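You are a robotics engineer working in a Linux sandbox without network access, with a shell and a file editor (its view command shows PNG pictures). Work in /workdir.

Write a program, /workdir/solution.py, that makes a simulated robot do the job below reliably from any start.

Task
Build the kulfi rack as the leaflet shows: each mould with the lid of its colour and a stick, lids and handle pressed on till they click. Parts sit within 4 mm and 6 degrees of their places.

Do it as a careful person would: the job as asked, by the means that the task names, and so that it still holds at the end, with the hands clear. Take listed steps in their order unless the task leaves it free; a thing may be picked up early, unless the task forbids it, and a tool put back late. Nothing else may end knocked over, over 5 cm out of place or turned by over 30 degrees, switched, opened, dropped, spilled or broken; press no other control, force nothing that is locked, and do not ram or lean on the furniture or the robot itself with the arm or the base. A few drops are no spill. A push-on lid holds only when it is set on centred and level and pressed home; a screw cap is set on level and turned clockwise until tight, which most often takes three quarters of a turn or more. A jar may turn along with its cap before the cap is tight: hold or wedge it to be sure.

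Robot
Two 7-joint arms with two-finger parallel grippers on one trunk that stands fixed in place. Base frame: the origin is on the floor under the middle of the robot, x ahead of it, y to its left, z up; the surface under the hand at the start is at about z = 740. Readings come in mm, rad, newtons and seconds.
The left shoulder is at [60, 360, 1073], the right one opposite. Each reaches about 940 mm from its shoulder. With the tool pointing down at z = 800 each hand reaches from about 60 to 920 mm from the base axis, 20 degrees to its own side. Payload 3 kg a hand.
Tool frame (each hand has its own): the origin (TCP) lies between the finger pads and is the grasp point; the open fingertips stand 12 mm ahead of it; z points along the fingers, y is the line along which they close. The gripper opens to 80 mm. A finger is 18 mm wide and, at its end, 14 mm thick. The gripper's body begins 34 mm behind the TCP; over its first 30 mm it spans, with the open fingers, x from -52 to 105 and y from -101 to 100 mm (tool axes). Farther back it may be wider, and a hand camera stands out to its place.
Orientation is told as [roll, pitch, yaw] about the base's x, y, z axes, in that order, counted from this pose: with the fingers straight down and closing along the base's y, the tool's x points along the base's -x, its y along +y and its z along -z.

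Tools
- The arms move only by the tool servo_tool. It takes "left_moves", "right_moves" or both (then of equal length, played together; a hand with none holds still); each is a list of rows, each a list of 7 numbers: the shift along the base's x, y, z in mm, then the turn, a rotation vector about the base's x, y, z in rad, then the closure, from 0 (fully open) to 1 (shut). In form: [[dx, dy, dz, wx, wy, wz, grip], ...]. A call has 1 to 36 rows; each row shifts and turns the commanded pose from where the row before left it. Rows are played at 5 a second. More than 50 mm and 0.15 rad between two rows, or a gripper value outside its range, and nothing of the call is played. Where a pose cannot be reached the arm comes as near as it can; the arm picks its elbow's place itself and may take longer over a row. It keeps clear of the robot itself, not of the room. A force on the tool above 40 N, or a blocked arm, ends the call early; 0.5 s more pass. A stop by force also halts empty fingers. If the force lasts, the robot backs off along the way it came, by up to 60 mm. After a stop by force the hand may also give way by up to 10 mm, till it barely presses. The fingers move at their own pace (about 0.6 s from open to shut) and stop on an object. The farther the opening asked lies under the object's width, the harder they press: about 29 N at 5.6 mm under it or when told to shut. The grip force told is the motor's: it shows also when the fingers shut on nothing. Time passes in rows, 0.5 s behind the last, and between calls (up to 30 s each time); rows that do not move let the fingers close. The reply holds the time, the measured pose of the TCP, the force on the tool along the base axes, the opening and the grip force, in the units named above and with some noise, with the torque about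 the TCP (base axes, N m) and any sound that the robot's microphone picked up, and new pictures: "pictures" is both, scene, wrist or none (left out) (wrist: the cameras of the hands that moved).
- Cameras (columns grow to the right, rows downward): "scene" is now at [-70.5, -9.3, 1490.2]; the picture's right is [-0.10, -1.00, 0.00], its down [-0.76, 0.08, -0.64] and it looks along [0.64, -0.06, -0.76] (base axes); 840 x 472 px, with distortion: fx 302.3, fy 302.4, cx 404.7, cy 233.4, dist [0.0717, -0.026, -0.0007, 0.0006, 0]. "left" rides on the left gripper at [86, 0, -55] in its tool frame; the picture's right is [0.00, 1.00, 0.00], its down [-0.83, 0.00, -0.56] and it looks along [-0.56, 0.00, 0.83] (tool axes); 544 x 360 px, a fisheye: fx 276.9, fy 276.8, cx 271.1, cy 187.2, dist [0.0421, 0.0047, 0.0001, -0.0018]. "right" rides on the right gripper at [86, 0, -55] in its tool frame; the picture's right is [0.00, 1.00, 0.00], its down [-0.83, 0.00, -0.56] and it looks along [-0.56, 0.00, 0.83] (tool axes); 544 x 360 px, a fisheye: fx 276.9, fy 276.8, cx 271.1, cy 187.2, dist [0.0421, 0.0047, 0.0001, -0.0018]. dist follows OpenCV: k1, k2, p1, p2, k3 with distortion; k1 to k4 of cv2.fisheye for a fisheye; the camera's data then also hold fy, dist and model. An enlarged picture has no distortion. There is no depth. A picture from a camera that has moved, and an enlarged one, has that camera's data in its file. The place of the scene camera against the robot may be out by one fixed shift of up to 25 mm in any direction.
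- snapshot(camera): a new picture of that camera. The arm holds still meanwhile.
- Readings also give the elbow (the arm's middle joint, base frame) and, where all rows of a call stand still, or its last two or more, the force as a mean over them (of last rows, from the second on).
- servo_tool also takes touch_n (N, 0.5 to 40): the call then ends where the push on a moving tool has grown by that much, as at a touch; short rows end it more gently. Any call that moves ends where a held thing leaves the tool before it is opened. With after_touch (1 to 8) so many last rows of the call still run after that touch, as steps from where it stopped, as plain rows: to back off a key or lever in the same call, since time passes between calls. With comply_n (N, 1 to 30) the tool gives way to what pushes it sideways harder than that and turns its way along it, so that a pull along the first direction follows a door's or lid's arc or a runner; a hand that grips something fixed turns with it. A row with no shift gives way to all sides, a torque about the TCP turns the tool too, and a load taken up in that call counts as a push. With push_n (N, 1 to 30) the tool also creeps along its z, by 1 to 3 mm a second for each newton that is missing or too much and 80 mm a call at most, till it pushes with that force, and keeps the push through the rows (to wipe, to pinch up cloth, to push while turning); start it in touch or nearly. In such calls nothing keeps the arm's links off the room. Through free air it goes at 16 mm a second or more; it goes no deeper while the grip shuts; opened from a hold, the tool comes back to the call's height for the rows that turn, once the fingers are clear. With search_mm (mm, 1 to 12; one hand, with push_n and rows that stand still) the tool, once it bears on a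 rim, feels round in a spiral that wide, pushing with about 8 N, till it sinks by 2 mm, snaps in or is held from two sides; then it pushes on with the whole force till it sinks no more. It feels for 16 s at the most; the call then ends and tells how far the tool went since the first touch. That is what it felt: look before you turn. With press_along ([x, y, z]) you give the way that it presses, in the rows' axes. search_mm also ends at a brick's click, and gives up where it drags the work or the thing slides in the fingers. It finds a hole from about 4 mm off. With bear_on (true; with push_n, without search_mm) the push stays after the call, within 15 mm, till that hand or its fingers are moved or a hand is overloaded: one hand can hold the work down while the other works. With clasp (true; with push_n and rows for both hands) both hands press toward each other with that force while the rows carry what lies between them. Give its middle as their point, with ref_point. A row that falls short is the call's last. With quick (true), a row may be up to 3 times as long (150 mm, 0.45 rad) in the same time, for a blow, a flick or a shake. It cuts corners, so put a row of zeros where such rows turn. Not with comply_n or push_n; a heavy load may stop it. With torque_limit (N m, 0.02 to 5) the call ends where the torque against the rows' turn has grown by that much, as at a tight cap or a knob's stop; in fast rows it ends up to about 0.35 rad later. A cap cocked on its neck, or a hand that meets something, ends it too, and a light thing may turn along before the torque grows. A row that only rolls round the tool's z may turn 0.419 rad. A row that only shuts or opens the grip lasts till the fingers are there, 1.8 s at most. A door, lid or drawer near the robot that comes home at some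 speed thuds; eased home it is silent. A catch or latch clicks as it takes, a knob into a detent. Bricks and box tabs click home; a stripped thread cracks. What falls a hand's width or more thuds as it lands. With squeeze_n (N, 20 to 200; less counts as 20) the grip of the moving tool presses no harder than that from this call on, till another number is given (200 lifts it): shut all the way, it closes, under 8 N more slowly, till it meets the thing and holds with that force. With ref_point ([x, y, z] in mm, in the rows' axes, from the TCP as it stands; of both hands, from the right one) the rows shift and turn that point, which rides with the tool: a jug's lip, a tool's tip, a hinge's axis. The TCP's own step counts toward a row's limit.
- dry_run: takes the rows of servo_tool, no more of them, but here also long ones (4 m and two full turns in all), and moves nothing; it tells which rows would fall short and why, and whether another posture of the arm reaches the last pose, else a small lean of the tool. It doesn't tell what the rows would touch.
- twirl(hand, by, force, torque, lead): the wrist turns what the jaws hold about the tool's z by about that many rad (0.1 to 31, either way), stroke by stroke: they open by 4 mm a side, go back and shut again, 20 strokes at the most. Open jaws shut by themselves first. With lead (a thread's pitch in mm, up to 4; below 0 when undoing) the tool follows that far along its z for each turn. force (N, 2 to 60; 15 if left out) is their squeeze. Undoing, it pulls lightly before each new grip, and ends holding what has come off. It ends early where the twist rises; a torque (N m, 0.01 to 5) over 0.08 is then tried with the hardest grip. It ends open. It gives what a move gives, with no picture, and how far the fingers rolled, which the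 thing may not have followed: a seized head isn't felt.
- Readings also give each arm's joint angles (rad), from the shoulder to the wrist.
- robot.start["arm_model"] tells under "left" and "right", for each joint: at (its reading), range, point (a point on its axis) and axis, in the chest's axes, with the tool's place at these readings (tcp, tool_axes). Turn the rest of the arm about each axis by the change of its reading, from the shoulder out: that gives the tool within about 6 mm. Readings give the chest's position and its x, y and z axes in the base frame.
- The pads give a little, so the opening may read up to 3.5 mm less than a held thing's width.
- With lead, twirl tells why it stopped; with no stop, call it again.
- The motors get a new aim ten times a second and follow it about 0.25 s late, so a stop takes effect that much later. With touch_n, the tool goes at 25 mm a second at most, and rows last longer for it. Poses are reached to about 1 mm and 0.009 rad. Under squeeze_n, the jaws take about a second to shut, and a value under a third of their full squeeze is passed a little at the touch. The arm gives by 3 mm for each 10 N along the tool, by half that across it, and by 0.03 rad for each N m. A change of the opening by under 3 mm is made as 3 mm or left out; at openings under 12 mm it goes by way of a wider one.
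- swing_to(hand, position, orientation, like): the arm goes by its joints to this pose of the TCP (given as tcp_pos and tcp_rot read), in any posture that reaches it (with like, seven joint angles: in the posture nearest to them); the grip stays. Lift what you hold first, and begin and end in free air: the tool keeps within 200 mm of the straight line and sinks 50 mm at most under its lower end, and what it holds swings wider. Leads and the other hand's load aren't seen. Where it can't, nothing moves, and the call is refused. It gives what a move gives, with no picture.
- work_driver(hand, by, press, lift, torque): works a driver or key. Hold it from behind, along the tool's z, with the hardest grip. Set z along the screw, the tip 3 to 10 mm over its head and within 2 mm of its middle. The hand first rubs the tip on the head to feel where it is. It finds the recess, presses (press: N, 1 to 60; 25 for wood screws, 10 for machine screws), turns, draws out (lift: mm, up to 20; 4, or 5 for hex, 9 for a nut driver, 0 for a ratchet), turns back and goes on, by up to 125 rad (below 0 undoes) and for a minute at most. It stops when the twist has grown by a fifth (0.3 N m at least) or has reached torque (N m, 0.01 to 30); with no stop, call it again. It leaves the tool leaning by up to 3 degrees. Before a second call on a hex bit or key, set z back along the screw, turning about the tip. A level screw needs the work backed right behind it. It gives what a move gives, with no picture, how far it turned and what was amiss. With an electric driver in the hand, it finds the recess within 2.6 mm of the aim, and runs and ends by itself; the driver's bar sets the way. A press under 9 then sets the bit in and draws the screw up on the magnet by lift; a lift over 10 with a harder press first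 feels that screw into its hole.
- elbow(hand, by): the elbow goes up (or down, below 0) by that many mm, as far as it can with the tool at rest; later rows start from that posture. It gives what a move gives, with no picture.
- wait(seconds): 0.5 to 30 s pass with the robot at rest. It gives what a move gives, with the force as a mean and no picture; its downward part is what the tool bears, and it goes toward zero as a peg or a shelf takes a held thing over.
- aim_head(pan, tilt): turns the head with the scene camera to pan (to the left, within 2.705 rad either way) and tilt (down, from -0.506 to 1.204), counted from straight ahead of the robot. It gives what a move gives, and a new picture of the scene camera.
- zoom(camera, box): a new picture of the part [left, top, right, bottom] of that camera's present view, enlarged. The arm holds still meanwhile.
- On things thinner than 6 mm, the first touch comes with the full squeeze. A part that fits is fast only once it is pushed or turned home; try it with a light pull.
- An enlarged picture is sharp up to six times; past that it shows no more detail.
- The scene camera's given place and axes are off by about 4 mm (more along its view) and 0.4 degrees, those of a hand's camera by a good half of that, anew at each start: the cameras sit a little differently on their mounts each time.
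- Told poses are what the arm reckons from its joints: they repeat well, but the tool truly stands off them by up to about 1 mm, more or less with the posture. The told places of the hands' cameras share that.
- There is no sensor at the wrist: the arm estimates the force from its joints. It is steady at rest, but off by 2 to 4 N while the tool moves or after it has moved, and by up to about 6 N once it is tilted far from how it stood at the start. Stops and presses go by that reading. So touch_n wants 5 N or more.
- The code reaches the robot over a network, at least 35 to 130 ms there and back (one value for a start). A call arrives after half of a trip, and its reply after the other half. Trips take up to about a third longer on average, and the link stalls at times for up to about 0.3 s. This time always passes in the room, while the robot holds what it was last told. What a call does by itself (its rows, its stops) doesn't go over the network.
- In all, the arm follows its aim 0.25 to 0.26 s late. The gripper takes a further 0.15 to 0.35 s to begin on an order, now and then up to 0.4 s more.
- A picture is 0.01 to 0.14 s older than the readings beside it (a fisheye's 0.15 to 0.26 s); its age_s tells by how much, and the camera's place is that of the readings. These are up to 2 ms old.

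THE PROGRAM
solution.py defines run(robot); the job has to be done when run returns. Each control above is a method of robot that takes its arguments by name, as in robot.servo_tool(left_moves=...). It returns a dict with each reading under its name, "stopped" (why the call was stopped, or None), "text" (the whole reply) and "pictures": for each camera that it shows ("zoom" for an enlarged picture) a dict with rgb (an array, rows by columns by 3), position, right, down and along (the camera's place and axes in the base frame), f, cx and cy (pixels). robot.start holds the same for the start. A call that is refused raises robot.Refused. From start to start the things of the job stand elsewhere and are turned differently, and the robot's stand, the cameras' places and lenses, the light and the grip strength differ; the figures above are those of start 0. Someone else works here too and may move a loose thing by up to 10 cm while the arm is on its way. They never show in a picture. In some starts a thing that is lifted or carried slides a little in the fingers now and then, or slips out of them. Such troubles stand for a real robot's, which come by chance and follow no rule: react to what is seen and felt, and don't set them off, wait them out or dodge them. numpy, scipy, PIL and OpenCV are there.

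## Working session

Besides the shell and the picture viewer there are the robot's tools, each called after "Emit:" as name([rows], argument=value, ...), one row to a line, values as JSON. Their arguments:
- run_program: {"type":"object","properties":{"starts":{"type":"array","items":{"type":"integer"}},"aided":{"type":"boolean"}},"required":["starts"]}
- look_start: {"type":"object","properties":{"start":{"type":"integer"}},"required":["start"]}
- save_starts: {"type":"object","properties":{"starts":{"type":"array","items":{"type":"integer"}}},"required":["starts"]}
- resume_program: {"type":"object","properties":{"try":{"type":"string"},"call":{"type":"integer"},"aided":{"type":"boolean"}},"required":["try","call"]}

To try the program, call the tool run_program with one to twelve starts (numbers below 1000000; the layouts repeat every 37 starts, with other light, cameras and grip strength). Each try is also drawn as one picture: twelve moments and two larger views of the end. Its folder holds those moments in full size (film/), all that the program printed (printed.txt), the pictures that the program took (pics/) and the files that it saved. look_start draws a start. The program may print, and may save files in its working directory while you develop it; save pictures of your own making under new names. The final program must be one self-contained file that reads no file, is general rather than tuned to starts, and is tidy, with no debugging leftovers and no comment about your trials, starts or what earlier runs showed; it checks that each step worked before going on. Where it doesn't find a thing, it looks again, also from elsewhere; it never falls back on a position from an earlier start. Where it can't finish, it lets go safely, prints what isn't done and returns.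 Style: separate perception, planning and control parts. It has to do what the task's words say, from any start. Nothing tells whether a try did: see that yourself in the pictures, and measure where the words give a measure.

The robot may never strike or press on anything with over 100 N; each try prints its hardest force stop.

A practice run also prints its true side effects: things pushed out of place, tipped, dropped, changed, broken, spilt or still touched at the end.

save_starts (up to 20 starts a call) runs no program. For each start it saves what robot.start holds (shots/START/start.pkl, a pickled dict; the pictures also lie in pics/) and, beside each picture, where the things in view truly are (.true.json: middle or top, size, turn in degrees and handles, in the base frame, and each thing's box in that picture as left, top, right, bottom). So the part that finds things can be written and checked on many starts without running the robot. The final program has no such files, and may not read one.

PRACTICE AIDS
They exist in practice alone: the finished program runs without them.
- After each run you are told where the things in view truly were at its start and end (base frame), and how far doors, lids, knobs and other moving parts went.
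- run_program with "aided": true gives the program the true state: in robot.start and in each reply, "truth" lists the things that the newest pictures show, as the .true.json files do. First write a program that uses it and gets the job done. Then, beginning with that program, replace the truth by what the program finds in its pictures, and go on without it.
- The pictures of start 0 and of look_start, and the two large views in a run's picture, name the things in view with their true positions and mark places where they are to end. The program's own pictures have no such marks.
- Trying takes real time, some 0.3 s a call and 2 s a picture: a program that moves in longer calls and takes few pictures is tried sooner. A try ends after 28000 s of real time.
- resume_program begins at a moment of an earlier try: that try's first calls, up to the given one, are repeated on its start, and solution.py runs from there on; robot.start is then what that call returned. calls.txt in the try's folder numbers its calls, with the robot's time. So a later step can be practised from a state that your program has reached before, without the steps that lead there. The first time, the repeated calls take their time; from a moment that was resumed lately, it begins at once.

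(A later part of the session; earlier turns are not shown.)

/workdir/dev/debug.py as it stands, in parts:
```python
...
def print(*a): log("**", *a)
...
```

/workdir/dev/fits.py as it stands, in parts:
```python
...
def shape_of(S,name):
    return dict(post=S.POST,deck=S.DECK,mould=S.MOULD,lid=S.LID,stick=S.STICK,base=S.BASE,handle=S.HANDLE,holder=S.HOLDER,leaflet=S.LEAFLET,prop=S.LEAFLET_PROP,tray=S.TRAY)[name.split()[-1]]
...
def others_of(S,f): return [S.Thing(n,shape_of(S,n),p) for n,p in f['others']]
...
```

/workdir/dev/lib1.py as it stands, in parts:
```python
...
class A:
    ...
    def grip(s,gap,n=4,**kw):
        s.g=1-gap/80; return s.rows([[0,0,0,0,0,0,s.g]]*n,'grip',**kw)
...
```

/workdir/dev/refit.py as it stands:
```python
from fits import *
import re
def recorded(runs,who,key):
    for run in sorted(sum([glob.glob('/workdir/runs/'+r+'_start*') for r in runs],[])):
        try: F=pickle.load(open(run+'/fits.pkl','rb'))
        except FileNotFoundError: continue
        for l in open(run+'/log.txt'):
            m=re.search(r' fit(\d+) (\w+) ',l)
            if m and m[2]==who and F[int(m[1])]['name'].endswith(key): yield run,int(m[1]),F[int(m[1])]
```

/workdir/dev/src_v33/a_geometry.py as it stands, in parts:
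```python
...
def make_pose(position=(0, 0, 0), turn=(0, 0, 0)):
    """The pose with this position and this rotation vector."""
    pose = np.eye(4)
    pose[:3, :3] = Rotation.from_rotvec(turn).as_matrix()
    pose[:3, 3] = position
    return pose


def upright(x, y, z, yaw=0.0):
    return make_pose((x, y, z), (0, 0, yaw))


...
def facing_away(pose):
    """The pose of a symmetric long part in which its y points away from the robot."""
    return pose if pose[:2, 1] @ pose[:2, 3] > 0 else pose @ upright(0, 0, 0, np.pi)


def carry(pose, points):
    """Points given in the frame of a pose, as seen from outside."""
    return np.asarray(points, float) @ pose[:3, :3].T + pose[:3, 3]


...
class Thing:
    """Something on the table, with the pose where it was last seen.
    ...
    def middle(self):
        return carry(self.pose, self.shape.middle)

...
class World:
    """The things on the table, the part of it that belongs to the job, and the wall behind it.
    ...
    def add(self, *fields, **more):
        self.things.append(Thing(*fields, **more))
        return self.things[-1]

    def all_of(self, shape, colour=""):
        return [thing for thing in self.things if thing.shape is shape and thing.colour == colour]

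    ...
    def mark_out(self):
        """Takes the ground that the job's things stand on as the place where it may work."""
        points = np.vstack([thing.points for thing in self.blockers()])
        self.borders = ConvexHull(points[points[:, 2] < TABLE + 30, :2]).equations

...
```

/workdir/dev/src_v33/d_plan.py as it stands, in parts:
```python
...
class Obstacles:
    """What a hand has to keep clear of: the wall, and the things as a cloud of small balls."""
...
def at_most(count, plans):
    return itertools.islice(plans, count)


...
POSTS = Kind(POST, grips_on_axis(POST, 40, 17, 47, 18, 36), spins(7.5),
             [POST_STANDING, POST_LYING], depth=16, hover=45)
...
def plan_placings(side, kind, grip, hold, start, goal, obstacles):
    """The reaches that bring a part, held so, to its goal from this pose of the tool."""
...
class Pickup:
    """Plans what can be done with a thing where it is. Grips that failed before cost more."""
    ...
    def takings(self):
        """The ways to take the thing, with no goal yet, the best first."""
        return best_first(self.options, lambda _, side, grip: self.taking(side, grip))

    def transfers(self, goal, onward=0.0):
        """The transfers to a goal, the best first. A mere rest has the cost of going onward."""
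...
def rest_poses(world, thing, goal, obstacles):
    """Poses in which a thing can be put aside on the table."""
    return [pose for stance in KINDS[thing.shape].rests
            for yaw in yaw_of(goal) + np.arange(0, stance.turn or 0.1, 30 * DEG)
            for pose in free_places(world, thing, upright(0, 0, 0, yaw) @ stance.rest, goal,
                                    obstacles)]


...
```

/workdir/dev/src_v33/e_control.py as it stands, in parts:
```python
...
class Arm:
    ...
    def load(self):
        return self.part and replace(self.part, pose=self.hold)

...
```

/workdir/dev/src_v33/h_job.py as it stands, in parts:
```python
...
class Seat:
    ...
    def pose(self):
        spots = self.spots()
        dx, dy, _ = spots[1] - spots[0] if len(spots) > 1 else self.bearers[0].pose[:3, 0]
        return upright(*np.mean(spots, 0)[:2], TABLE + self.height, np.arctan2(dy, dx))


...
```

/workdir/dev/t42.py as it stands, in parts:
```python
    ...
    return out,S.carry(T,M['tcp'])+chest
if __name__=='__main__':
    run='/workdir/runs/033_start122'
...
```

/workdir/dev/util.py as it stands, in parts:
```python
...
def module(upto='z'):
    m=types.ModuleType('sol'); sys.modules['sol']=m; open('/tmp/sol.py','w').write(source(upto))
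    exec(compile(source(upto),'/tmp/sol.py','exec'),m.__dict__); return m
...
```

```bash
cd /workdir/dev; cat > t48.py <<'EOF'
from refit import *
import time
np.set_printoptions(precision=0,suppress=True,linewidth=200)
S=module(); run='/workdir/runs/034_start130'
F=pickle.load(open(run+'/fits.pkl','rb')); f=F[180]
w=S.World(); w.things=[S.Thing(n,shape_of(S,n),p) for n,p in F[100]['others']]; w.mark_out()
w.things=others_of(S,f)+[S.Thing('stick',S.STICK,f['pose'])]
T={t.name:t for t in w.things}; w.add('prop',S.LEAFLET_PROP,T['leaflet'].pose); w.wall=T['leaflet'].pose@S.make_pose((0,200,0),(np.pi/2,0,0))
post=min(w.all_of(S.POST),key=lambda t:t.middle[2]); goal=S.upright(*S.carry(S.facing_away(T['base'].pose),(122,0,0))[:2],750)
if np.linalg.norm(goal[:2,3]-(594,-83))>20: goal=S.upright(*S.carry(S.facing_away(T['base'].pose),(-122,0,0))[:2],750)
tag=lambda p:"%s%+d:%.0f"%(p.side[0],round(np.degrees(np.arctan2(p.grip.pose[2,0],-p.grip.pose[2,2]))),p.cost)
if __name__=='__main__':
    print(goal[:3,3],post.middle,post.pose[:3,2]*10)
    ob=S.Obstacles(w,post); p=S.Pickup(post,ob,S.Counter())
    print('take',[tag(x) for x in S.at_most(40,p.takings())])
    print('direct',[tag(x) for x in S.at_most(12,p.transfers(goal))])
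    for side in S.SIDES:
        print('place',side,[(round(np.degrees(np.arctan2(g.pose[2,0],-g.pose[2,2]))),round(r.cost)) for g in S.POSTS.grips for r in S.at_most(1,S.plan_placings(side,S.POSTS,g,np.linalg.inv(g.pose),S.upright(500,0,900)@S.FINGERS_DOWN,goal,ob))])
    R=S.rest_poses(w,post,goal,ob); print(len(R))
    for r in R:
        on=S.Pickup(S.replace(post,pose=r),ob,S.Counter()); a=[tag(x) for x in S.at_most(1,on.transfers(goal))]
        if a or r[2,2]>0.9: print(r[:3,3],r[:3,2]*10,a,[tag(x) for x in S.at_most(1,p.transfers(r))])
    print({tuple(np.round(S.replace(post,pose=r).middle[:2]/20)*20) for r in R})
EOF
time python3 t48.py; grep -E "dry_run" ../runs/034_start130/log.txt | head -5 | cut -c1-250
```

```text
[595. -84. 750.] [483. -63. 749.] [9. 5. 0.]
take ['r-91:6', 'r+91:7', 'l+91:7', 'l-91:7']
direct []
place left [(-42, 32), (-35, 11), (-28, 5), (-21, 4), (-14, 4), (-7, 3), (0, 2), (7, 2), (14, 3), (21, 4), (28, 5), (35, 7), (42, 12), (49, 18), (56, 30)]
place right [(-42, 16), (-35, 10), (-28, 5), (-21, 3), (-14, 3), (-7, 1), (0, 1), (7, 1), (14, 1), (21, 2), (28, 3), (35, 4), (42, 6), (49, 12), (56, 37)]
49
[ 595. -246.  740.] [ 0.  0. 10.] ['r+0:1'] []
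[ 667. -138.  740.] [ 0.  0. 10.] ['r+0:1'] []
[523. -84. 740.] [ 0.  0. 10.] ['r+0:1'] []
[631.  42. 740.] [ 0.  0. 10.] ['r-21:5'] []
{(np.float64(840.0), np.float64(80.0)), (np.float64(800.0), np.float64(260.0)), (np.float64(600.0), np.float64(-220.0)), (np.float64(520.0), np.float64(-60.0)), (np.float64(820.0), np.float64(140.0)), (np.float64(500.0), np.float64(-60.0)), (np.float64(920.0), np.float64(120.0)), (np.float64(640.0), np.float64(-160.0)), (np.float64(800.0), np.float64(140.0)), (np.float64(840.0), np.float64(100.0)), (np.float64(820.0), np.float64(240.0)), (np.float64(620.0), np.float64(20.0)), (np.float64(740.0), np.float64(-80.0)), (np.float64(520.0), np.float64(-40.0)), (np.float64(820.0), np.float64(160.0)), (np.float64(600.0), np.float64(-240.0)), (np.float64(520.0), np.float64(-80.0)), (np.float64(660.0), np.float64(80.0)), (np.float64(640.0), np.float64(40.0)), (np.float64(920.0), np.float64(140.0)), (np.float64(660.0), np.float64(-140.0)), (np.float64(640.0), np.float64(-180.0)), (np.float64(580.0), np.float64(-240.0))}
real	0m19.241s
user	0m18.784s
sys	0m0.181s
```

```bash
cd /workdir; wc -l src/*.py; cat build.sh; cat src/d_plan.py
```

```text
   414 src/a_geometry.py
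   304 src/b_fit.py
   293 src/c_find.py
   694 src/d_plan.py
   316 src/e_control.py
   274 src/f_watch.py
   257 src/g_handle.py
   219 src/h_job.py
  2771 total
#!/bin/bash
# ./build.sh [debug [extra files]]
cd /workdir; cat src/*.py > solution.py
if [ "$1" = debug ]; then cat dev/debug.py "${@:2}" >> solution.py; fi
python3 -m py_compile solution.py && wc -l solution.py
# ======================================================================================
# Planning: what an arm can reach, and where it may go
# ======================================================================================

SIDES = {"left": 1, "right": -1}
FINGERS_DOWN = np.diag([-1.0, 1, -1, 1])
UPPER_ARM, FOREARM, WRIST_OFFSET, WRIST_TO_TCP = 326.6, 392.8, 88.0, 207.0
FOREARM_KINK = 12 * DEG
ARM_RADIUS, WRIST_BULGE = 56, 75
HAND_CAMERA = (86, 0, -55)
MEETING = (470, 0, 1150)    # where one hand gives a part to the other
SWEEP = 65      # length of the straight way by which a hand comes to a part and leaves it


def shoulder_of(side):
    return np.array([60.0, 360.0 * SIDES[side], 1073.0])


def nearest_first(point):
    """The sides, beginning with that of the arm that is nearer to a point."""
    return sorted(SIDES, key=lambda side: np.linalg.norm(point - shoulder_of(side)))


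def excess(*terms):
    """The sum of the squares of those terms that are above zero."""
    return (np.maximum(terms, 0) ** 2).sum(0)


def posture(side, tools):
    """Rough posture of an arm, elbow up: flange, wrist, elbow and the wrist's three angles."""
    shoulder, axis, across = shoulder_of(side), tools[..., :3, 2], tools[..., :3, 0]
    flange = tools[..., :3, 3] - WRIST_TO_TCP * axis
    inward = shoulder + 150 * UP - flange
    back = unit(inward - dot(inward, axis)[..., None] * axis)
    wrist = flange + WRIST_OFFSET * back
    span, along = np.linalg.norm(wrist - shoulder, axis=-1, keepdims=True), unit(wrist - shoulder)
    ahead = np.clip((span ** 2 + UPPER_ARM ** 2 - FOREARM ** 2) / (2 * span), -300, UPPER_ARM)
    normal = unit(np.cross(UP, along))
    aside = np.sqrt(UPPER_ARM ** 2 - ahead ** 2)
    elbow = shoulder + ahead * along + aside * np.cross(along, normal)
    line = unit(wrist - elbow)
    forearm = np.cos(FOREARM_KINK) * line + np.sin(FOREARM_KINK) * np.cross(normal, line)
    twist = np.arccos(np.clip(dot(np.cross(axis, back), normal), -1, 1))
    bend = np.arctan2(-dot(forearm, back), dot(forearm, axis))
    roll = np.arctan2(-dot(np.cross(back, across), axis), dot(back, across))
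    return flange, wrist, elbow, (twist, bend, wrap(roll + 45 * DEG * SIDES[side]))


def heading(side, tools):
    """The tool's turn about the vertical, counted so that the wrist needs no full turn."""
    offset = tools[..., :3, 3] - shoulder_of(side)
    near = np.arctan2(offset[..., 1], offset[..., 0]) - 45 * DEG * SIDES[side]
    near += posture(side, tools)[3][2]
    turn = np.arctan2(-tools[..., 1, 0] - tools[..., 0, 1], tools[..., 1, 1] - tools[..., 0, 0])
    return near + wrap(turn - near)


def strain(side, tools):
    """How awkward tool poses are for an arm; infinite where they are out of reach."""
    flange, wrist, _, angles = posture(side, tools)
    twist, bend, roll = np.array(angles) / DEG
    axis, offset = tools[..., :3, 2], wrist - shoulder_of(side)
    span, outward = np.linalg.norm(offset, axis=-1), unit(offset * (1, 1, 0))
    tilt = np.arccos(np.clip(-axis[..., 2], -1, 1)) / DEG
    cost = excess((span - 650) / 22, (320 - dot(offset, outward)) / 30, (twist - 90) / 25,
                  -bend / 10, (abs(roll) - 125) / 20, abs(roll) / 170, tilt / 35,
                  abs(dot(axis, np.cross(UP, outward))) / 0.45, -dot(axis, outward) / 0.4,
                  (100 - SIDES[side] * tools[..., 1, 3]) / 170)
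    within = (span > 230) & (span < UPPER_ARM + FOREARM - 1) & (tilt < 95)
    within &= np.linalg.norm(flange - shoulder_of(side) * (1, -1, 1), axis=-1) > 190
    return np.where(within & (twist < 150) & (bend > -25) & (abs(roll) < 158), cost, np.inf)


def between(side, start, goal, shares):
    """Poses on the way from start to goal: straight, but not too close by the shoulder."""
    ends = []
    for pose in (start, goal):
        turn = heading(side, pose)
        tilt = Rotation.from_matrix((upright(0, 0, 0, -turn) @ pose @ FINGERS_DOWN)[:3, :3])
        ends.append(np.r_[pose[:3, 3] - shoulder_of(side), turn, tilt.as_rotvec()])
    rows = ends[0] + np.asarray(shares)[:, None] * (ends[1] - ends[0])
    least = np.interp(shares, (0, 1), [min(np.hypot(*end[:2]), 380) for end in ends])
    rows[:, :2] *= np.maximum(least / np.hypot(*rows[:, :2].T), 1)[:, None]
    poses = np.tile(np.eye(4), (len(rows), 1, 1))
    turns = Rotation.from_rotvec(rows[:, 3:4] * UP) * Rotation.from_rotvec(rows[:, 4:])
    poses[:, :3, :3], poses[:, :3, 3] = turns.as_matrix(), rows[:, :3] + shoulder_of(side)
    return poses @ FINGERS_DOWN


def in_steps(side, start, goal, length, turn, gently=False):
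    """The way from start to goal in steps of at most this length and this turn."""
    fine = np.linspace(0, 1, 41)
    poses = between(side, start, goal, fine)
    lengths = np.linalg.norm(np.diff(poses[:, :3, 3], axis=0), axis=1)
    turns = Rotation.from_matrix(poses[1:, :3, :3] @ poses[:-1, :3, :3].transpose(0, 2, 1))
    efforts = np.r_[0, np.cumsum(np.maximum(lengths / length, turns.magnitude() / turn))]
    shares = np.linspace(0, 1, int(efforts[-1] * (np.pi / 2 if gently else 1)) + 2)[1:]
    if gently:
        shares = (1 - np.cos(np.pi * shares)) / 2
    return list(between(side, start, goal, np.interp(shares * efforts[-1], efforts, fine)))


def plane_gaps(tool, opening, plane=ON_TABLE):
    """How far the nearest corner of the fingers, and of the rest of the hand, is from a plane."""
    tool = np.linalg.inv(plane) @ tool
    return [(carry(tool, boxes.mean(1))[:, 2]
             - (boxes[:, 1] - boxes[:, 0]) / 2 @ abs(tool[2, :3])).min()
            for boxes in (finger_boxes(opening), HAND_BODY)]


class Obstacles:
    """What a hand has to keep clear of: the wall, and the things as a cloud of small balls."""

    def __init__(self, world, *left_out):
        things, self.wall = world.others(*left_out), world.wall
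        self.balls = np.vstack([thing.balls() for thing in things] + [[0, 0, 0, 0]])
        self.tree = cKDTree(self.balls[:, :3])
        self.unsure = any(thing.lost for thing in things)

    def hand_gaps(self, tool, opening, way=None):
        """Least distance of the fingers and of the hand's body, also as they leave by a way."""
        balls = self.balls[self.tree.query_ball_point(carry(tool, (0, 0, -110)), 260)]
        if way is not None:
            ahead = balls[(balls[:, :3] - tool[:3, 3]) @ way > 20]
            balls = np.vstack([balls] + [ahead - np.r_[gone * way, 0] for gone in (18, 40, SWEEP)])
        local = inside_frame(tool, balls[:, :3])
        close = (abs(local - (28, 0, -140)) < (105, 125, 175)).all(1)
        to_wall = np.minimum(plane_gaps(tool, opening, self.wall), 40)
        return [np.min(box_distance(boxes, local[close]) - balls[close, 3], initial=most)
                for boxes, most in zip((finger_boxes(opening), HAND_BODY), to_wall)]

    def gaps(self, points):
        """How far each point is from the nearest thing or from the wall."""
        return np.minimum(self.tree.query(points)[0], inside_frame(self.wall, points)[..., 2])

    def arm_gap(self, side, tool):
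        flange, wrist, elbow, _ = posture(side, tool)
        hinge = WRIST_BULGE * unit(np.cross(tool[:3, 2], wrist - flange))
        spine = np.vstack([flange, wrist + hinge, wrist - hinge, np.linspace(wrist, elbow, 8)])
        return min(self.gaps(spine).min(), spine[:, 2].min() - TABLE) - ARM_RADIUS

    def crowding(self, side, tool, opening, way):
        """How tight it is for a hand that comes and leaves by this way; infinite if too tight."""
        fingers, body = self.hand_gaps(tool, opening, way)
        low, arm = plane_gaps(tool, opening)[1], self.arm_gap(side, tool)
        if fingers < 1 or body < 2.5 or low < 8 or arm < 0:
            return np.inf
        return excess((14 - fingers) / 4.5, (16 - body) / 4.5, (45 - low) / 18, (55 - arm) / 12)

    def let_pass(self, side, tool, opening, load):
        """Whether the hand may travel here. The load is a thing posed in the tool's frame."""
        lowest, headroom = plane_gaps(tool, opening)[0], 95
        if load is not None:
            balls = replace(load, pose=tool @ load.pose).balls()
            lowest, headroom = min(lowest, balls[:, 2].min() - TABLE), 50
            if np.min(self.gaps(balls[:, :3]) - balls[:, 3]) < 16:
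                return False
        return (lowest > (150 if self.unsure else headroom)
                and min(self.hand_gaps(tool, opening)) > 14 and self.arm_gap(side, tool) > 17)


def plan_route(side, start, goal, obstacles, opening, load=None):
    """Corner poses of the lowest clear way: straight up, across and straight down."""
    for level in np.arange(min(start[2, 3], goal[2, 3]), 1200, 15):
        rise, fall = [raised(pose, max(level - pose[2, 3], 0)) for pose in (start, goal)]
        way = [rise, *in_steps(side, rise, fall, 15, 0.12)]
        if all(obstacles.let_pass(side, tool, opening, load) for tool in way):
            break
    return [rise, fall, goal]


def at_most(count, plans):
    return itertools.islice(plans, count)


def by_cost(plan):
    return plan.cost


def best_first(candidates, work_out):
    """Yields plans by rising cost. Each candidate begins with a cost that its plan can't beat."""
    ready = []
    for candidate in sorted(candidates, key=lambda candidate: candidate[0]):
        if candidate[0] == np.inf:
            break
        while ready and ready[0].cost <= candidate[0]:
            yield ready.pop(0)
        plan = work_out(*candidate)
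        if plan is not None and plan.cost < np.inf:
            ready = sorted([*ready, plan], key=by_cost)
    yield from ready


@dataclass
class Lookout:
    cost: float
    side: str
    tool: np.ndarray


def plan_lookouts(point, sides, obstacles, blockers, eyes, opening, load):
    """Poses from which a hand's camera sees a point from another side than these eyes did.

    The sides are the arms that may go, each with a cost of its own.
    """
    def work_out(cost, side, tool):
        sight_line = np.linspace(carry(tool, HAND_CAMERA), point + 25 * UP, 100)
        if any(thing.contains(sight_line).any() for thing in blockers):
            cost += 40
        if obstacles.let_pass(side, tool, opening, load):
            return Lookout(cost + obstacles.crowding(side, tool, opening, UP), side, tool)
        return None

    used = np.array([np.arctan2(eye[1] - point[1], eye[0] - point[0]) for eye in eyes])
    yaws = [yaw for yaw in np.arange(0, 360, 20) * DEG
            if all(abs(wrap(yaw + np.pi - used)) > 50 * DEG)]
    stands = [(back / 25 + (height - 235) / 20,
               upright(*point[:2], TABLE + height, yaw) @ FINGERS_DOWN @ make_pose((back, 0, 0)))
              for yaw, back, height in itertools.product(yaws, (40, 115, 190), (235, 310))]
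    return best_first([(cost + sides[side] + strain(side, tool), side, tool)
                       for side in sides for cost, tool in stands], work_out)


# ======================================================================================
# Planning: how a part is taken and set down
# ======================================================================================

@dataclass(eq=False)
class Grip:
    """A way to hold a part: the tool's pose and the line that the pads press on, in its frame."""
    pose: np.ndarray
    line: np.ndarray
    width: float        # between the closed fingers
    opening: float      # between the fingers as they come and leave
    slants: bool        # whether they may come and leave along their length
    cost: float = 0.0

    def bite(self, pose):
        """How much of the line lies well inside the pads if the tool has this pose."""
        x, _, z = inside_frame(pose, self.line).T
        return np.clip(np.minimum(9 - abs(x), 10 - abs(z - 2)) / 4, 0, 1).sum()


def grips_on(shape, frame, line, width, opening, pitches, rolls=(0,), shallow=0, slants=False):
    """The grips about a frame that leave the hand's body clear of the part itself.

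    Slanting fingers stop short of the frame's origin by up to the shallow length.
    """
    line = np.linspace(*line, int(np.linalg.norm(np.subtract(*line))) + 1)
    grips = []
    for pitch, roll in itertools.product(np.radians(pitches), np.radians(rolls)):
        pose = (frame @ make_pose(turn=(roll, 0, 0)) @ make_pose(turn=(0, pitch, 0))
                @ FINGERS_DOWN @ make_pose((0, 0, -shallow * abs(np.sin(pitch)))))
        gaps = box_distance(HAND_BODY, inside_frame(pose, shape.balls[:, :3])) - shape.balls[:, 3]
        if gaps.min() > 3:
            grips.append(Grip(pose, line, width, opening, slants))
    return grips


def grips_on_axis(shape, height, low, high, width, opening, steepest=91, shallow=0):
    return grips_on(shape, upright(0, 0, height), [(0, 0, low), (0, 0, high)], width, opening,
                    np.arange(-steepest, steepest + 1, 7), shallow=shallow)


def spins(step):
    return np.array([upright(0, 0, 0, turn * DEG) for turn in np.arange(0, 360, step)])


@dataclass(eq=False)
class Kind:
    """How a kind of part is taken and put in."""
    shape: Shape
    grips: list
    spins: np.ndarray       # the turns that leave the part as it is
    rests: list             # the stances in which it may be put aside
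    depth: float            # by which it goes into its seat
    hover: float            # height over its seat from which both are looked at
    slack: float = 3.0      # by which it may stand high before it is pressed
    snaps: bool = False


STICK_WIDTH = 4.9
BAR = [(-40, 0, BAR_HEIGHT), (40, 0, BAR_HEIGHT)]
SOCKET = [(PIN_PLACES[1], 0, 1), (PIN_PLACES[1], 0, 21)]

POSTS = Kind(POST, grips_on_axis(POST, 40, 17, 47, 18, 36), spins(7.5),
             [POST_STANDING, POST_LYING], depth=16, hover=45)
DECKS = Kind(
    DECK,
    [replace(grip, cost=abs(x) / 3) for x in (0, -54, 54)
     for grip in grips_on(DECK, upright(x, 0, 4, np.pi / 2), [(x, 0, 0), (x, 0, 5)], 14.3, 30,
                          np.arange(-35, 36, 3.5), slants=True)],
    spins(180), [DECK_FLAT], depth=18, hover=50)
MOULDS = Kind(MOULD, grips_on_axis(MOULD, 74, 60, 85, 41, 62, shallow=8), spins(7.5),
              [MOULD_STANDING, MOULD_LYING], depth=53, hover=85)
LIDS = Kind(LID, grips_on_axis(LID, 6, 0, 11, 47, 64, steepest=175), spins(7.5),
            [LID_FLAT], depth=8, hover=50, slack=4, snaps=True)
STICKS = Kind(
    STICK,
    grips_on_axis(STICK, 117, 0, 125, STICK_WIDTH, 22)
    + [replace(grip, cost=25) for grip in grips_on_axis(STICK, 75, 0, 125, STICK_WIDTH, 22)[::2]],
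    np.vstack([spins(7.5), spins(7.5) @ make_pose((0, 0, 125), (np.pi, 0, 0))]),
< truncated lines 318-400 >
...g
    side: str
    grip: Grip
    pick: Reach
    goal: np.ndarray = None
    place: Reach = None
    aside: bool = False

    @property
    def hold(self):
        return np.linalg.inv(self.pick.tool) @ self.thing.pose @ self.pick.spin


class Pickup:
    """Plans what can be done with a thing where it is. Grips that failed before cost more."""

    def __init__(self, thing, obstacles, failures):
        self.thing, self.kind = thing, KINDS[thing.shape]
        self.obstacles, self.failures = obstacles, failures
        self.taking = functools.cache(self._taking)
        self.options = [(grip.cost + self.least_strain(side, grip, thing.pose), side, grip)
                        for side in SIDES for grip in self.kind.grips]

    def least_strain(self, side, grip, pose):
        return spun_tools(side, self.kind, pose, grip.pose)[0].min()

    def _taking(self, side, grip):
        pick = next(plan_picks(side, self.kind, grip, self.thing.pose, self.obstacles), None)
        more = grip.cost + 8 * self.failures[self.thing, side, grip]
        return pick and Transfer(pick.cost + more, self.thing, side, grip, pick)

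    def takings(self):
        """The ways to take the thing, with no goal yet, the best first."""
        return best_first(self.options, lambda _, side, grip: self.taking(side, grip))

    def transfers(self, goal, onward=0.0):
        """The transfers to a goal, the best first. A mere rest has the cost of going onward."""
        def work_out(_, side, grip):
            plan = self.taking(side, grip)
            place = plan and next(plan_placings(side, self.kind, grip, plan.hold, plan.pick.tool,
                                                goal, self.obstacles), None)
            return place and replace(plan, cost=onward + plan.cost + place.cost, goal=goal,
                                     place=place, aside=onward > 0)

        return best_first([(onward + cost + self.least_strain(side, grip, goal), side, grip)
                           for cost, side, grip in self.options if cost < np.inf], work_out)

    def detours(self, world, goal):
        """The transfers to rests from which the goal can be reached, the best first."""
        rests = []
        for pose in rest_poses(world, self.thing, goal, self.obstacles) * any(self.takings()):
            onward = Pickup(replace(self.thing, pose=pose), self.obstacles, Counter())
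            rests += [(plan.cost + 15, pose) for plan in at_most(1, onward.transfers(goal))]
        rests.sort(key=lambda rest: rest[0])
        return heapq.merge(*[self.transfers(pose, cost) for cost, pose in rests[:24]], key=by_cost)


def is_free(thing, obstacles):
    """Whether a hand has room enough to take a thing."""
    return any(plan.cost < 35 for plan in at_most(1, Pickup(thing, obstacles, Counter()).takings()))


def free_places(world, thing, turned, goal, obstacles):
    """A few poses, turned as given, in which a thing has room on the table near its goal."""
    steps = np.arange(-450, 451, 18)
    places = spread(goal[0, 3] + steps, goal[1, 3] + steps, [0])
    places = places[world.overhang(places) < 0]
    outline = carry(turned, thing.shape.balls[:, :3])
    points = places[:, None] + outline[::max(1, len(outline) // 40)]
    room = obstacles.gaps(points).min(1)
    merit = np.minimum(room, 90) - 0.1 * np.linalg.norm((places - goal[:3, 3])[:, :2], axis=1)
    merit[(room < 16) | (world.overhang(points).max(1) > 15)] = -np.inf
    for _ in range(4):
        best = merit.argmax()
        if merit[best] > -np.inf:
            yield shifted(turned, places[best])
        merit[np.linalg.norm(places - places[best], axis=1) < 110] = -np.inf


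def rest_poses(world, thing, goal, obstacles):
    """Poses in which a thing can be put aside on the table."""
    return [pose for stance in KINDS[thing.shape].rests
            for yaw in yaw_of(goal) + np.arange(0, stance.turn or 0.1, 30 * DEG)
            for pose in free_places(world, thing, upright(0, 0, 0, yaw) @ stance.rest, goal,
                                    obstacles)]


def plan_handovers(giver, taker, hold):
    """Poses of both tools in which an overturned lid passes from one hand to the other.

    Each comes with the taker's grip. The fingers of the two hands close across each other.
    """
    tips = np.array([make_pose(MEETING, (SIDES[giver] * tip * DEG, 0, 0))
                     for tip in range(70, 111, 10)])
    lids = (tips[:, None] @ spins(15)).reshape(-1, 4, 4)
    gives, closing = lids @ np.linalg.inv(hold), np.arctan2(hold[1, 1], hold[1, 0])
    options = []
    for grip, turn in itertools.product(LIDS.grips, (0, np.pi)):
        if grip.pose[2, 2] < -np.cos(20 * DEG):
            takes = lids @ upright(0, 0, 0, closing + turn) @ grip.pose
            costs = strain(giver, gives) + strain(taker, takes)
            options += zip(costs, gives, takes, itertools.repeat(grip))
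    options.sort(key=lambda option: option[0])
    return [option[1:] for option in options if option[0] < np.inf]


# ======================================================================================
# Planning: raking a part out of a tight place, with a stick
# ======================================================================================

CELL = 2.5          # of the maps of the table
RUN_UP = 12         # how far from a part the rake comes down
RAKE_HOVER = 120    # the height from which it comes down
RAKE_LEANS = [make_pose(turn=lean * DEG * np.array([np.cos(a), np.sin(a), 0]))
              for lean in (0, 15, 28, 40) for a in np.arange(0, 360 if lean else 1, 45) * DEG]


def can_be_raked(thing):
    return thing.shape.round and bool(thing.points[:, 2].max() < TABLE + 65)


def discs_of(thing):
    """A round part as seen from above: the centres and the radii of a row of discs."""
    wall = thing.shape.solids[0].wall
    radius, length = wall[:, 1].max(), wall[-1, 0]
    if abs(thing.pose[2, 2]) > 0.7:
        return thing.middle[None], np.array([radius])
    levels = np.linspace(0.7 * radius, length - 0.7 * radius, 11)
    return carry(thing.pose, spread([0], [0], levels)), np.interp(levels, *wall.T)


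class Floor:
    """Maps of the table round a part.

    They tell how far it is to what stops the part (clearance), to what stops a hand that takes it
    (room), and to a place with room all round (distance).
    """

    def __init__(self, world, thing):
        steps = CELL * np.arange(-160, 161)
        self.corner = thing.middle[:2] + steps[0]
        places = spread(steps, steps, [0]).reshape(len(steps), -1, 3) + thing.middle * (1, 1, 0)
        others, balls = world.others(thing), thing.balls()
        self.level = max((balls[:, 2] - balls[:, 3]).min(), TABLE)
        to_wall, overhang = inside_frame(world.wall, places)[..., 2], world.overhang(places)
        taken = (to_wall < 0) | (overhang > 60)
        for other, level in itertools.product(others, np.linspace(self.level + 2.5,
                                                                  balls[:, 2].max(), 3)):
            taken |= other.contains(places + level * UP)
        self.clearance = CELL * (ndimage.distance_transform_edt(~taken) - 0.5
                                 - (ndimage.distance_transform_edt(taken) - 1) * taken)

        points = np.vstack([other.points for other in others])
        tall = points[abs(points[:, 2] - thing.middle[2] - 90) < 60, :2]
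        self.room = np.minimum(cKDTree(tall).query(places[..., :2])[0], to_wall)
        room = np.min([self.room, 175 - overhang, self.clearance + 75], axis=0)
        span = np.min([np.linalg.norm((places - shoulder_of(side))[..., :2], axis=-1)
                       for side in SIDES], axis=0)
        self.distance = 4 * np.maximum(125 - room, 0) + 2 * np.maximum(span - 680, 0)
        toll = 10 * CELL * (self.clearance < discs_of(thing)[1].min() - 3)
        lengths = CELL * np.hypot(*np.mgrid[-1:2, -1:2])
        for _ in steps[::2]:
            nearby = ndimage.grey_erosion(self.distance, structure=-lengths)
            self.distance = np.minimum(self.distance, nearby + toll)

    def read(self, chart, points):
        cells = np.moveaxis(points[..., :2] - self.corner, -1, 0) / CELL
        return ndimage.map_coordinates(chart, cells, order=1, mode="nearest")

    def tightness(self, thing):
        """Roughly how much room a hand lacks that takes the part from above."""
        kind = KINDS[thing.shape]
        frames = thing.pose @ kind.spins @ make_pose(kind.grips[0].pose[:3, 3] * UP)
        frames = frames[abs(frames[:, 2, 1]) < 0.08][::1 + 3 * (abs(thing.pose[2, 2]) > 0.7)]
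        across = frames[:, None, :3, 1] * np.linspace(-1, 1, 9)[:, None]
        body = self.read(self.room, frames[:, None, :3, 3] + 85 * across) - 30
        fingers = self.read(self.clearance,
                            frames[:, None, :3, 3] + (kind.grips[0].opening / 2 + 7) * across) - 7
        return max(-np.minimum(body, fingers).min(1).max(), 0)

    def way_to_go(self, thing):
        distance = self.read(self.distance, discs_of(thing)[0]).mean()
        return min(distance, 8 * self.tightness(thing)) + 0.2 * distance


@dataclass
class Stroke:
    """A push on a part: where the rake meets it, which way and how far, and the part after it.

    The rake's pose is that of its tip, set down before the run-up.
    """
    cost: float
    contact: np.ndarray
    way: np.ndarray
    length: float
    after: Thing
    rake: np.ndarray = None

    def tool(self, hold):
        """The tool's pose before the run-up, if the rake has this pose in it."""
        tip = hold if hold[2, 2] < 0 else hold @ make_pose((0, 0, 125), (np.pi, 0, 0))
        return self.rake @ np.linalg.inv(tip)

    @property
    def shift(self):
        return ((self.contact - self.rake[:3, 3]) @ self.way + self.length) * self.way


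def pushes_on(thing):
    """Points at which to push a round part, each with the inward normal there."""
    centres, radii = discs_of(thing)
    if len(centres) == 1:
        return [(centres[0] - radii[0] * way, way) for way in spins(15)[:, :3, 0]]
    ends = carry(thing.pose, spread([0], [0], thing.shape.solids[0].wall[[0, -1], 0]))
    along = unit((ends[1] - ends[0]) * (1, 1, 0))
    return [(ends[0], along), (ends[1], -along)] * (thing.shape is not STICK) + [
        (centres[n] - radii[n] * way, way)
        for n in (1, 5, 9) for way in (np.cross(UP, along), np.cross(along, UP))]


def follow_push(floor, thing, contact, normal, skew):
    """Yields ever longer strokes that push a part so. It swings about the rake and along walls."""
    centres, radii = discs_of(thing)
    way = carry(upright(0, 0, 0, skew), normal)
    lever = (contact - centres.mean(0)) * (1, 1, 0)
    inertia = lever @ lever + centres[:, :2].var(0).sum() + radii.mean() ** 2 / 2
    least = np.minimum(radii - 2, floor.read(floor.clearance, centres) - 0.5)
    least[least < radii - 7] = -np.inf
    turn = 0.0
    for length in range(5, 91, 5):
        turn += 5 * np.cross(carry(upright(0, 0, 0, turn), lever), way)[2] / inertia
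        for turn in turn + np.array([0, 1, -1, 2, -2, 3.5, -3.5, 5, -5]) * DEG:
            motion = upright(*(contact + length * way), turn) @ make_pose(-contact)
            if all(floor.read(floor.clearance, carry(motion, centres)) > least):
                break
        else:
            return
        if (abs(skew - turn) > 35 * DEG
                or floor.read(floor.clearance, contact[None] + (length - 2.5) * way) < 2):
            return
        yield Stroke(25 + 0.15 * length + 25 * abs(skew) + 15 * abs(turn), contact, way, length,
                     replace(thing, pose=motion @ thing.pose))


class Raking:
    """Plans how a part is pushed to where it can be taken.

    The rake is a stick, and the hold is its pose in the tool of the arm on this side.
    """

    def __init__(self, world, thing, rake, side, hold):
        self.thing, self.side, self.hold = thing, side, hold
        self.floor, self.obstacles = Floor(world, thing), Obstacles(world, thing, rake)

    def rake_poses(self, stroke):
        """Yields the stroke with poses of the rake that keep it and the hand clear, best first."""
        def work_out(cost, rake):
            posed = replace(stroke, rake=rake)
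            for share in (0, 0.5, 1):
                tool = shifted(posed.tool(self.hold), share * posed.shift)
                cost += self.obstacles.crowding(self.side, tool, STICK_WIDTH, UP) / 3
                if cost == np.inf:
                    return None
            return replace(posed, cost=stroke.cost + cost)

        height, candidates = stroke.contact[2] - self.floor.level, []
        run = np.arange(0, stroke.length + RUN_UP, 4)[:, None] * stroke.way
        rise = spread([0], [0], range(0, 160, 8))
        for lean in RAKE_LEANS:
            slope = lean[:3, 2] / lean[2, 2]
            run_up = RUN_UP + height * abs(slope @ stroke.way)
            rake = shifted(lean, stroke.contact - height * slope - run_up * stroke.way)
            shaft = carry(rake, spread([0], [0], range(16, 110, 6)))[:, None]
            if (self.floor.read(self.floor.clearance, rake[:3, 3] + run).min() > 2 and
                    self.obstacles.gaps(shaft + np.vstack([run, rise, rise + run[-1]])).min() > 6):
                tools = replace(stroke, rake=rake @ spins(15)).tool(self.hold)
                strains = [strain(self.side, shifted(tools, shift))
                           for shift in (0 * UP, RAKE_HOVER * UP, run[-1])]
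                candidates += zip(np.max(strains, axis=0) + (lean_of(lean) / 0.25) ** 2,
                                  rake @ spins(15))
        return best_first(candidates, work_out)

    def strokes_on(self, thing):
        for (contact, normal), skew in itertools.product(pushes_on(thing), (-18, 0, 18)):
            yield from list(follow_push(self.floor, thing, contact, normal, skew * DEG))[::-3]

    def series(self):
        """Yields series of strokes after which the part can be taken, the likeliest first."""
        queue, seen, order = [], set(), itertools.count()

        def enter(strokes):
            cost = sum(map(by_cost, strokes)) + 1.5 * self.floor.way_to_go(strokes[-1].after)
            heapq.heappush(queue, (cost, next(order), strokes))

        for stroke in self.strokes_on(self.thing):
            enter([stroke])
        while queue and len(seen) < 100:
            *before, last = heapq.heappop(queue)[2]
            place = tuple(np.round(discs_of(last.after)[0][[0, -1], :2].ravel() / 12))
            if place in seen:
                continue
            if last.rake is None:
                for stroke in at_most(1, self.rake_poses(last)):
                    enter([*before, stroke])
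                continue
            seen.add(place)
            if self.floor.tightness(last.after) < 6 and is_free(last.after, self.obstacles):
                yield [*before, last]
            for stroke in self.strokes_on(last.after):
                enter([*before, last, stroke])
```

```bash
cd /workdir; cat src/h_job.py; cat dev/t48.py; cat dev/ed.py
```

```text
# ======================================================================================
# The job
# ======================================================================================

EASY = 60       # the highest cost of a transfer that is taken without looking for a better way
STROKES = 10    # the most that are made with a rake before it is put back


@dataclass(eq=False)
class Seat:
    """A place for a part, with the things that fit it and the one that was put there.

    It lies on its supports (things or other seats), that far off their middle and at that height.
    """
    name: str
    kind: Kind
    choices: list
    supports: list
    height: float
    offset: tuple = (0, 0)
    part: Thing = None
    patience: int = 10

    @property
    def bearers(self):
        return [it.part if isinstance(it, Seat) else it for it in self.supports]

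    @property
    def ready(self):
        """Whether the bearers are known to be in place."""
        return all(it and not it.lost and (it.carrier or it.shape not in KINDS)
                   for it in self.bearers)

    def spots(self):
        """Where each bearer meets the part."""
        spots = [it.middle + facing_away(it.pose)[:3, :2] @ self.offset for it in self.bearers]
        return [np.r_[spot[:2], TABLE + self.height + self.kind.depth] for spot in spots]

    def pose(self):
        spots = self.spots()
        dx, dy, _ = spots[1] - spots[0] if len(spots) > 1 else self.bearers[0].pose[:3, 0]
        return upright(*np.mean(spots, 0)[:2], TABLE + self.height, np.arctan2(dy, dx))


def leaflet_steps(world):
    """The seats of each step of the leaflet."""
    posts = [Seat(f"{side} post", POSTS, world.all_of(POST), world.all_of(BASE), 10, (x, 0))
             for side, x in zip(SIDES, PIN_PLACES)]
    deck = Seat("deck", DECKS, world.all_of(DECK), posts, 58)
    moulds, lids, sticks = [], [], []
    for colour, x in MOULD_PLACES.items():
        moulds += [Seat(f"{colour} mould", MOULDS, world.all_of(MOULD, colour), [deck], 10, (x, 0))]
        lids += [Seat(f"{colour} lid", LIDS, world.all_of(LID, colour), moulds[-1:], 87.5)]
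        sticks += [Seat(f"{colour} stick", STICKS, world.all_of(STICK), lids[-1:], 15)]
    handle = Seat("handle", HANDLES, world.all_of(HANDLE), [deck], 63)
    return [posts, [deck], moulds, lids, sticks, [handle]]


def holder_seat(stick):
    """The place in the holder where this stick stands."""
    holder = stick.carrier
    offset = (stick.middle - holder.middle) @ facing_away(holder.pose)[:3, :2]
    return Seat("holder", replace(STICKS, depth=35, hover=70), [stick], [holder], 8, offset)


class Builder:
    """Takes the parts to their seats, step by step, and tries again what did not work."""

    def __init__(self, robot):
        self.world = World()
        self.crew = Crew(robot, self.world)
        self.observer = Observer(robot, self.crew)
        self.handler = Handler(self.crew, self.observer)
        self.steps, self.failures = [], Counter()

    @property
    def seats(self):
        return list(itertools.chain(*self.steps))

    def build(self):
        self.observer.survey()
        self.steps = leaflet_steps(self.world)
        while seats := self.due_seats():
            seats = [seat for seat in seats if seat.patience > 0 and seat.ready]
            if not seats:
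                raise Setback("the next step can't be done")
            self.attempt(seats)

    def due_seats(self):
        """The empty seats of the first step that is not done, once all things are looked for."""
        with contextlib.suppress(Setback):
            self.observer.find_missing()
        for seat in self.seats:
            if seat.part and not seat.part.carrier:
                seat.part = None
        empty = [[seat for seat in step if not seat.part] for step in self.steps]
        return next(filter(None, empty), [])

    def attempt(self, seats):
        """Tries to bring one part to one of these seats, or nearer to that."""
        seat, plan = seats[0], None
        try:
            if choice := self.choose(seats):
                seat, plan = choice
                self.transfer(seat, plan)
            else:
                thing, plan = self.choose_rake(seats)
                self.rake_out(thing, plan)
        except Setback as why:
            print(f"{seat.name}: {why}")
            if plan and not isinstance(why, Slip):
                self.failures[plan.thing, plan.side, plan.grip] += 1
            self.handler.free_hand()
        seat.patience -= 1

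    def transfer(self, seat, plan):
        if seat.kind is HANDLES and not plan.aside:
            self.observer.measure_ahead(seat.bearers[0], seat.spots()[0])
        self.handler.pick(plan)
        if plan.place is None:
            self.handler.hand_over()
        if plan.aside:
            self.handler.put_down(plan.goal)
        else:
            self.handler.put_in(seat)

    def rake_out(self, thing, plan):
        """Borrows a stick to draw a thing to where it can be taken."""
        rake = plan.thing
        home = next((seat for seat in self.seats if seat.part is rake), None) or holder_seat(rake)
        self.handler.pick(plan)
        for _ in range(STROKES):
            with trying(thing.name):
                self.observer.find_missing()
                if (thing.lost or not self.handler.rake(thing)
                        or is_free(thing, self.crew.obstacles(thing))):
                    break
        self.handler.put_in(home)

    def finish(self):
        """Takes the hands away and tells what is left to do."""
        with contextlib.suppress(Setback):
            self.handler.free_hand()
            self.crew.park()
        undone = [seat.name for seat in self.seats if not seat.part]
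        if undone or not self.steps:
            print("Not done:", ", ".join(undone) or "the whole rack")
        else:
            print("The rack is built.")

    # ------------------------------------------------------------ choosing

    def spares(self, seat):
        """The things that could go to a seat."""
        seated = [other.part for other in self.seats]
        return [thing for thing in seat.choices if thing not in seated and not thing.lost]

    def pickup(self, thing):
        return Pickup(thing, self.crew.obstacles(thing), self.failures)

    def transfers(self, seat, detours):
        """The transfers that serve a seat, the best first; with detours, also by way of a rest.

        An overturned lid is only taken, since the other hand has to go on with it.
        """
        plans = []
        for pickup in map(self.pickup, self.spares(seat)):
            if seat.kind is LIDS and lean_of(pickup.thing.pose) > 120 * DEG:
                plans += [pickup.takings()]
            else:
                plans += [pickup.transfers(seat.pose())]
                plans += [pickup.detours(self.world, seat.pose())] if detours else []
        return heapq.merge(*plans, key=by_cost)

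    def choose(self, seats):
        """The first seat with an easy transfer; failing that, the first with any."""
        for detours, seat in itertools.product((False, True), seats):
            for plan in at_most(12, self.transfers(seat, detours)):
                if plan.cost > EASY and not detours:
                    break
                if self.can_do(plan):
                    return seat, plan
        return None

    def choose_rake(self, seats):
        """A part that lies where no hand can take it, and how to take a stick that gets it out."""
        sticks = [stick for stick in self.world.all_of(STICK) if stick.carrier and not stick.lost]
        for thing in dict.fromkeys(itertools.chain(*map(self.spares, seats))):
            for side in nearest_first(thing.middle) * can_be_raked(thing):
                plans = heapq.merge(*[self.pickup(it).takings() for it in sticks], key=by_cost)
                plans = at_most(6, (plan for plan in plans if plan.side == side))
                for plan in at_most(1, filter(self.can_do, plans)):
                    if any(Raking(self.world, thing, plan.thing, side, plan.hold).series()):
                        return thing, plan
        self.crew.untwist()
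        raise Setback("no part can be brought there")

    def can_do(self, plan):
        """Whether the arm reaches every pose of a transfer."""
        self.crew.take(plan.side)
        entry, lookout = way_in(plan.thing, plan.pick)
        onward = []
        if plan.place:
            above = raised(plan.place.tool, KINDS[plan.thing.shape].hover)
            load = replace(plan.thing, pose=plan.hold)
            onward = [*self.crew.route(entry, above, load, plan.thing), plan.place.tool]
        reached = self.crew.can_travel(lookout, entry, plan.pick.tool, entry, *onward)
        self.failures[plan.thing, plan.side, plan.grip] += 0.5 * (not reached)
        return reached


def run(robot):
    builder = Builder(robot)
    try:
        builder.build()
    except Setback as why:
        print("Giving up:", why)
    finally:
        builder.finish()
from refit import *
import time
np.set_printoptions(precision=0,suppress=True,linewidth=200)
S=module(); run='/workdir/runs/034_start130'
F=pickle.load(open(run+'/fits.pkl','rb')); f=F[180]
w=S.World(); w.things=[S.Thing(n,shape_of(S,n),p) for n,p in F[100]['others']]; w.mark_out()
w.things=others_of(S,f)+[S.Thing('stick',S.STICK,f['pose'])]
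T={t.name:t for t in w.things}; w.add('prop',S.LEAFLET_PROP,T['leaflet'].pose); w.wall=T['leaflet'].pose@S.make_pose((0,200,0),(np.pi/2,0,0))
post=min(w.all_of(S.POST),key=lambda t:t.middle[2]); goal=S.upright(*S.carry(S.facing_away(T['base'].pose),(122,0,0))[:2],750)
if np.linalg.norm(goal[:2,3]-(594,-83))>20: goal=S.upright(*S.carry(S.facing_away(T['base'].pose),(-122,0,0))[:2],750)
tag=lambda p:"%s%+d:%.0f"%(p.side[0],round(np.degrees(np.arctan2(p.grip.pose[2,0],-p.grip.pose[2,2]))),p.cost)
if __name__=='__main__':
    print(goal[:3,3],post.middle,post.pose[:3,2]*10)
    ob=S.Obstacles(w,post); p=S.Pickup(post,ob,S.Counter())
    print('take',[tag(x) for x in S.at_most(40,p.takings())])
    print('direct',[tag(x) for x in S.at_most(12,p.transfers(goal))])
    for side in S.SIDES:
        print('place',side,[(round(np.degrees(np.arctan2(g.pose[2,0],-g.pose[2,2]))),round(r.cost)) for g in S.POSTS.grips for r in S.at_most(1,S.plan_placings(side,S.POSTS,g,np.linalg.inv(g.pose),S.upright(500,0,900)@S.FINGERS_DOWN,goal,ob))])
    R=S.rest_poses(w,post,goal,ob); print(len(R))
    for r in R:
        on=S.Pickup(S.replace(post,pose=r),ob,S.Counter()); a=[tag(x) for x in S.at_most(1,on.transfers(goal))]
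        if a or r[2,2]>0.9: print(r[:3,3],r[:3,2]*10,a,[tag(x) for x in S.at_most(1,p.transfers(r))])
    print({tuple(np.round(S.replace(post,pose=r).middle[:2]/20)*20) for r in R})
def sub(f,a,b):
    s=open(f).read(); assert s.count(a)==1,(f,a,s.count(a)); open(f,'w').write(s.replace(a,b))
A,B,C,D,E,F,G,H=['/workdir/src/'+n+'.py' for n in('a_geometry','b_fit','c_find','d_plan','e_control','f_watch','g_handle','h_job')]
```

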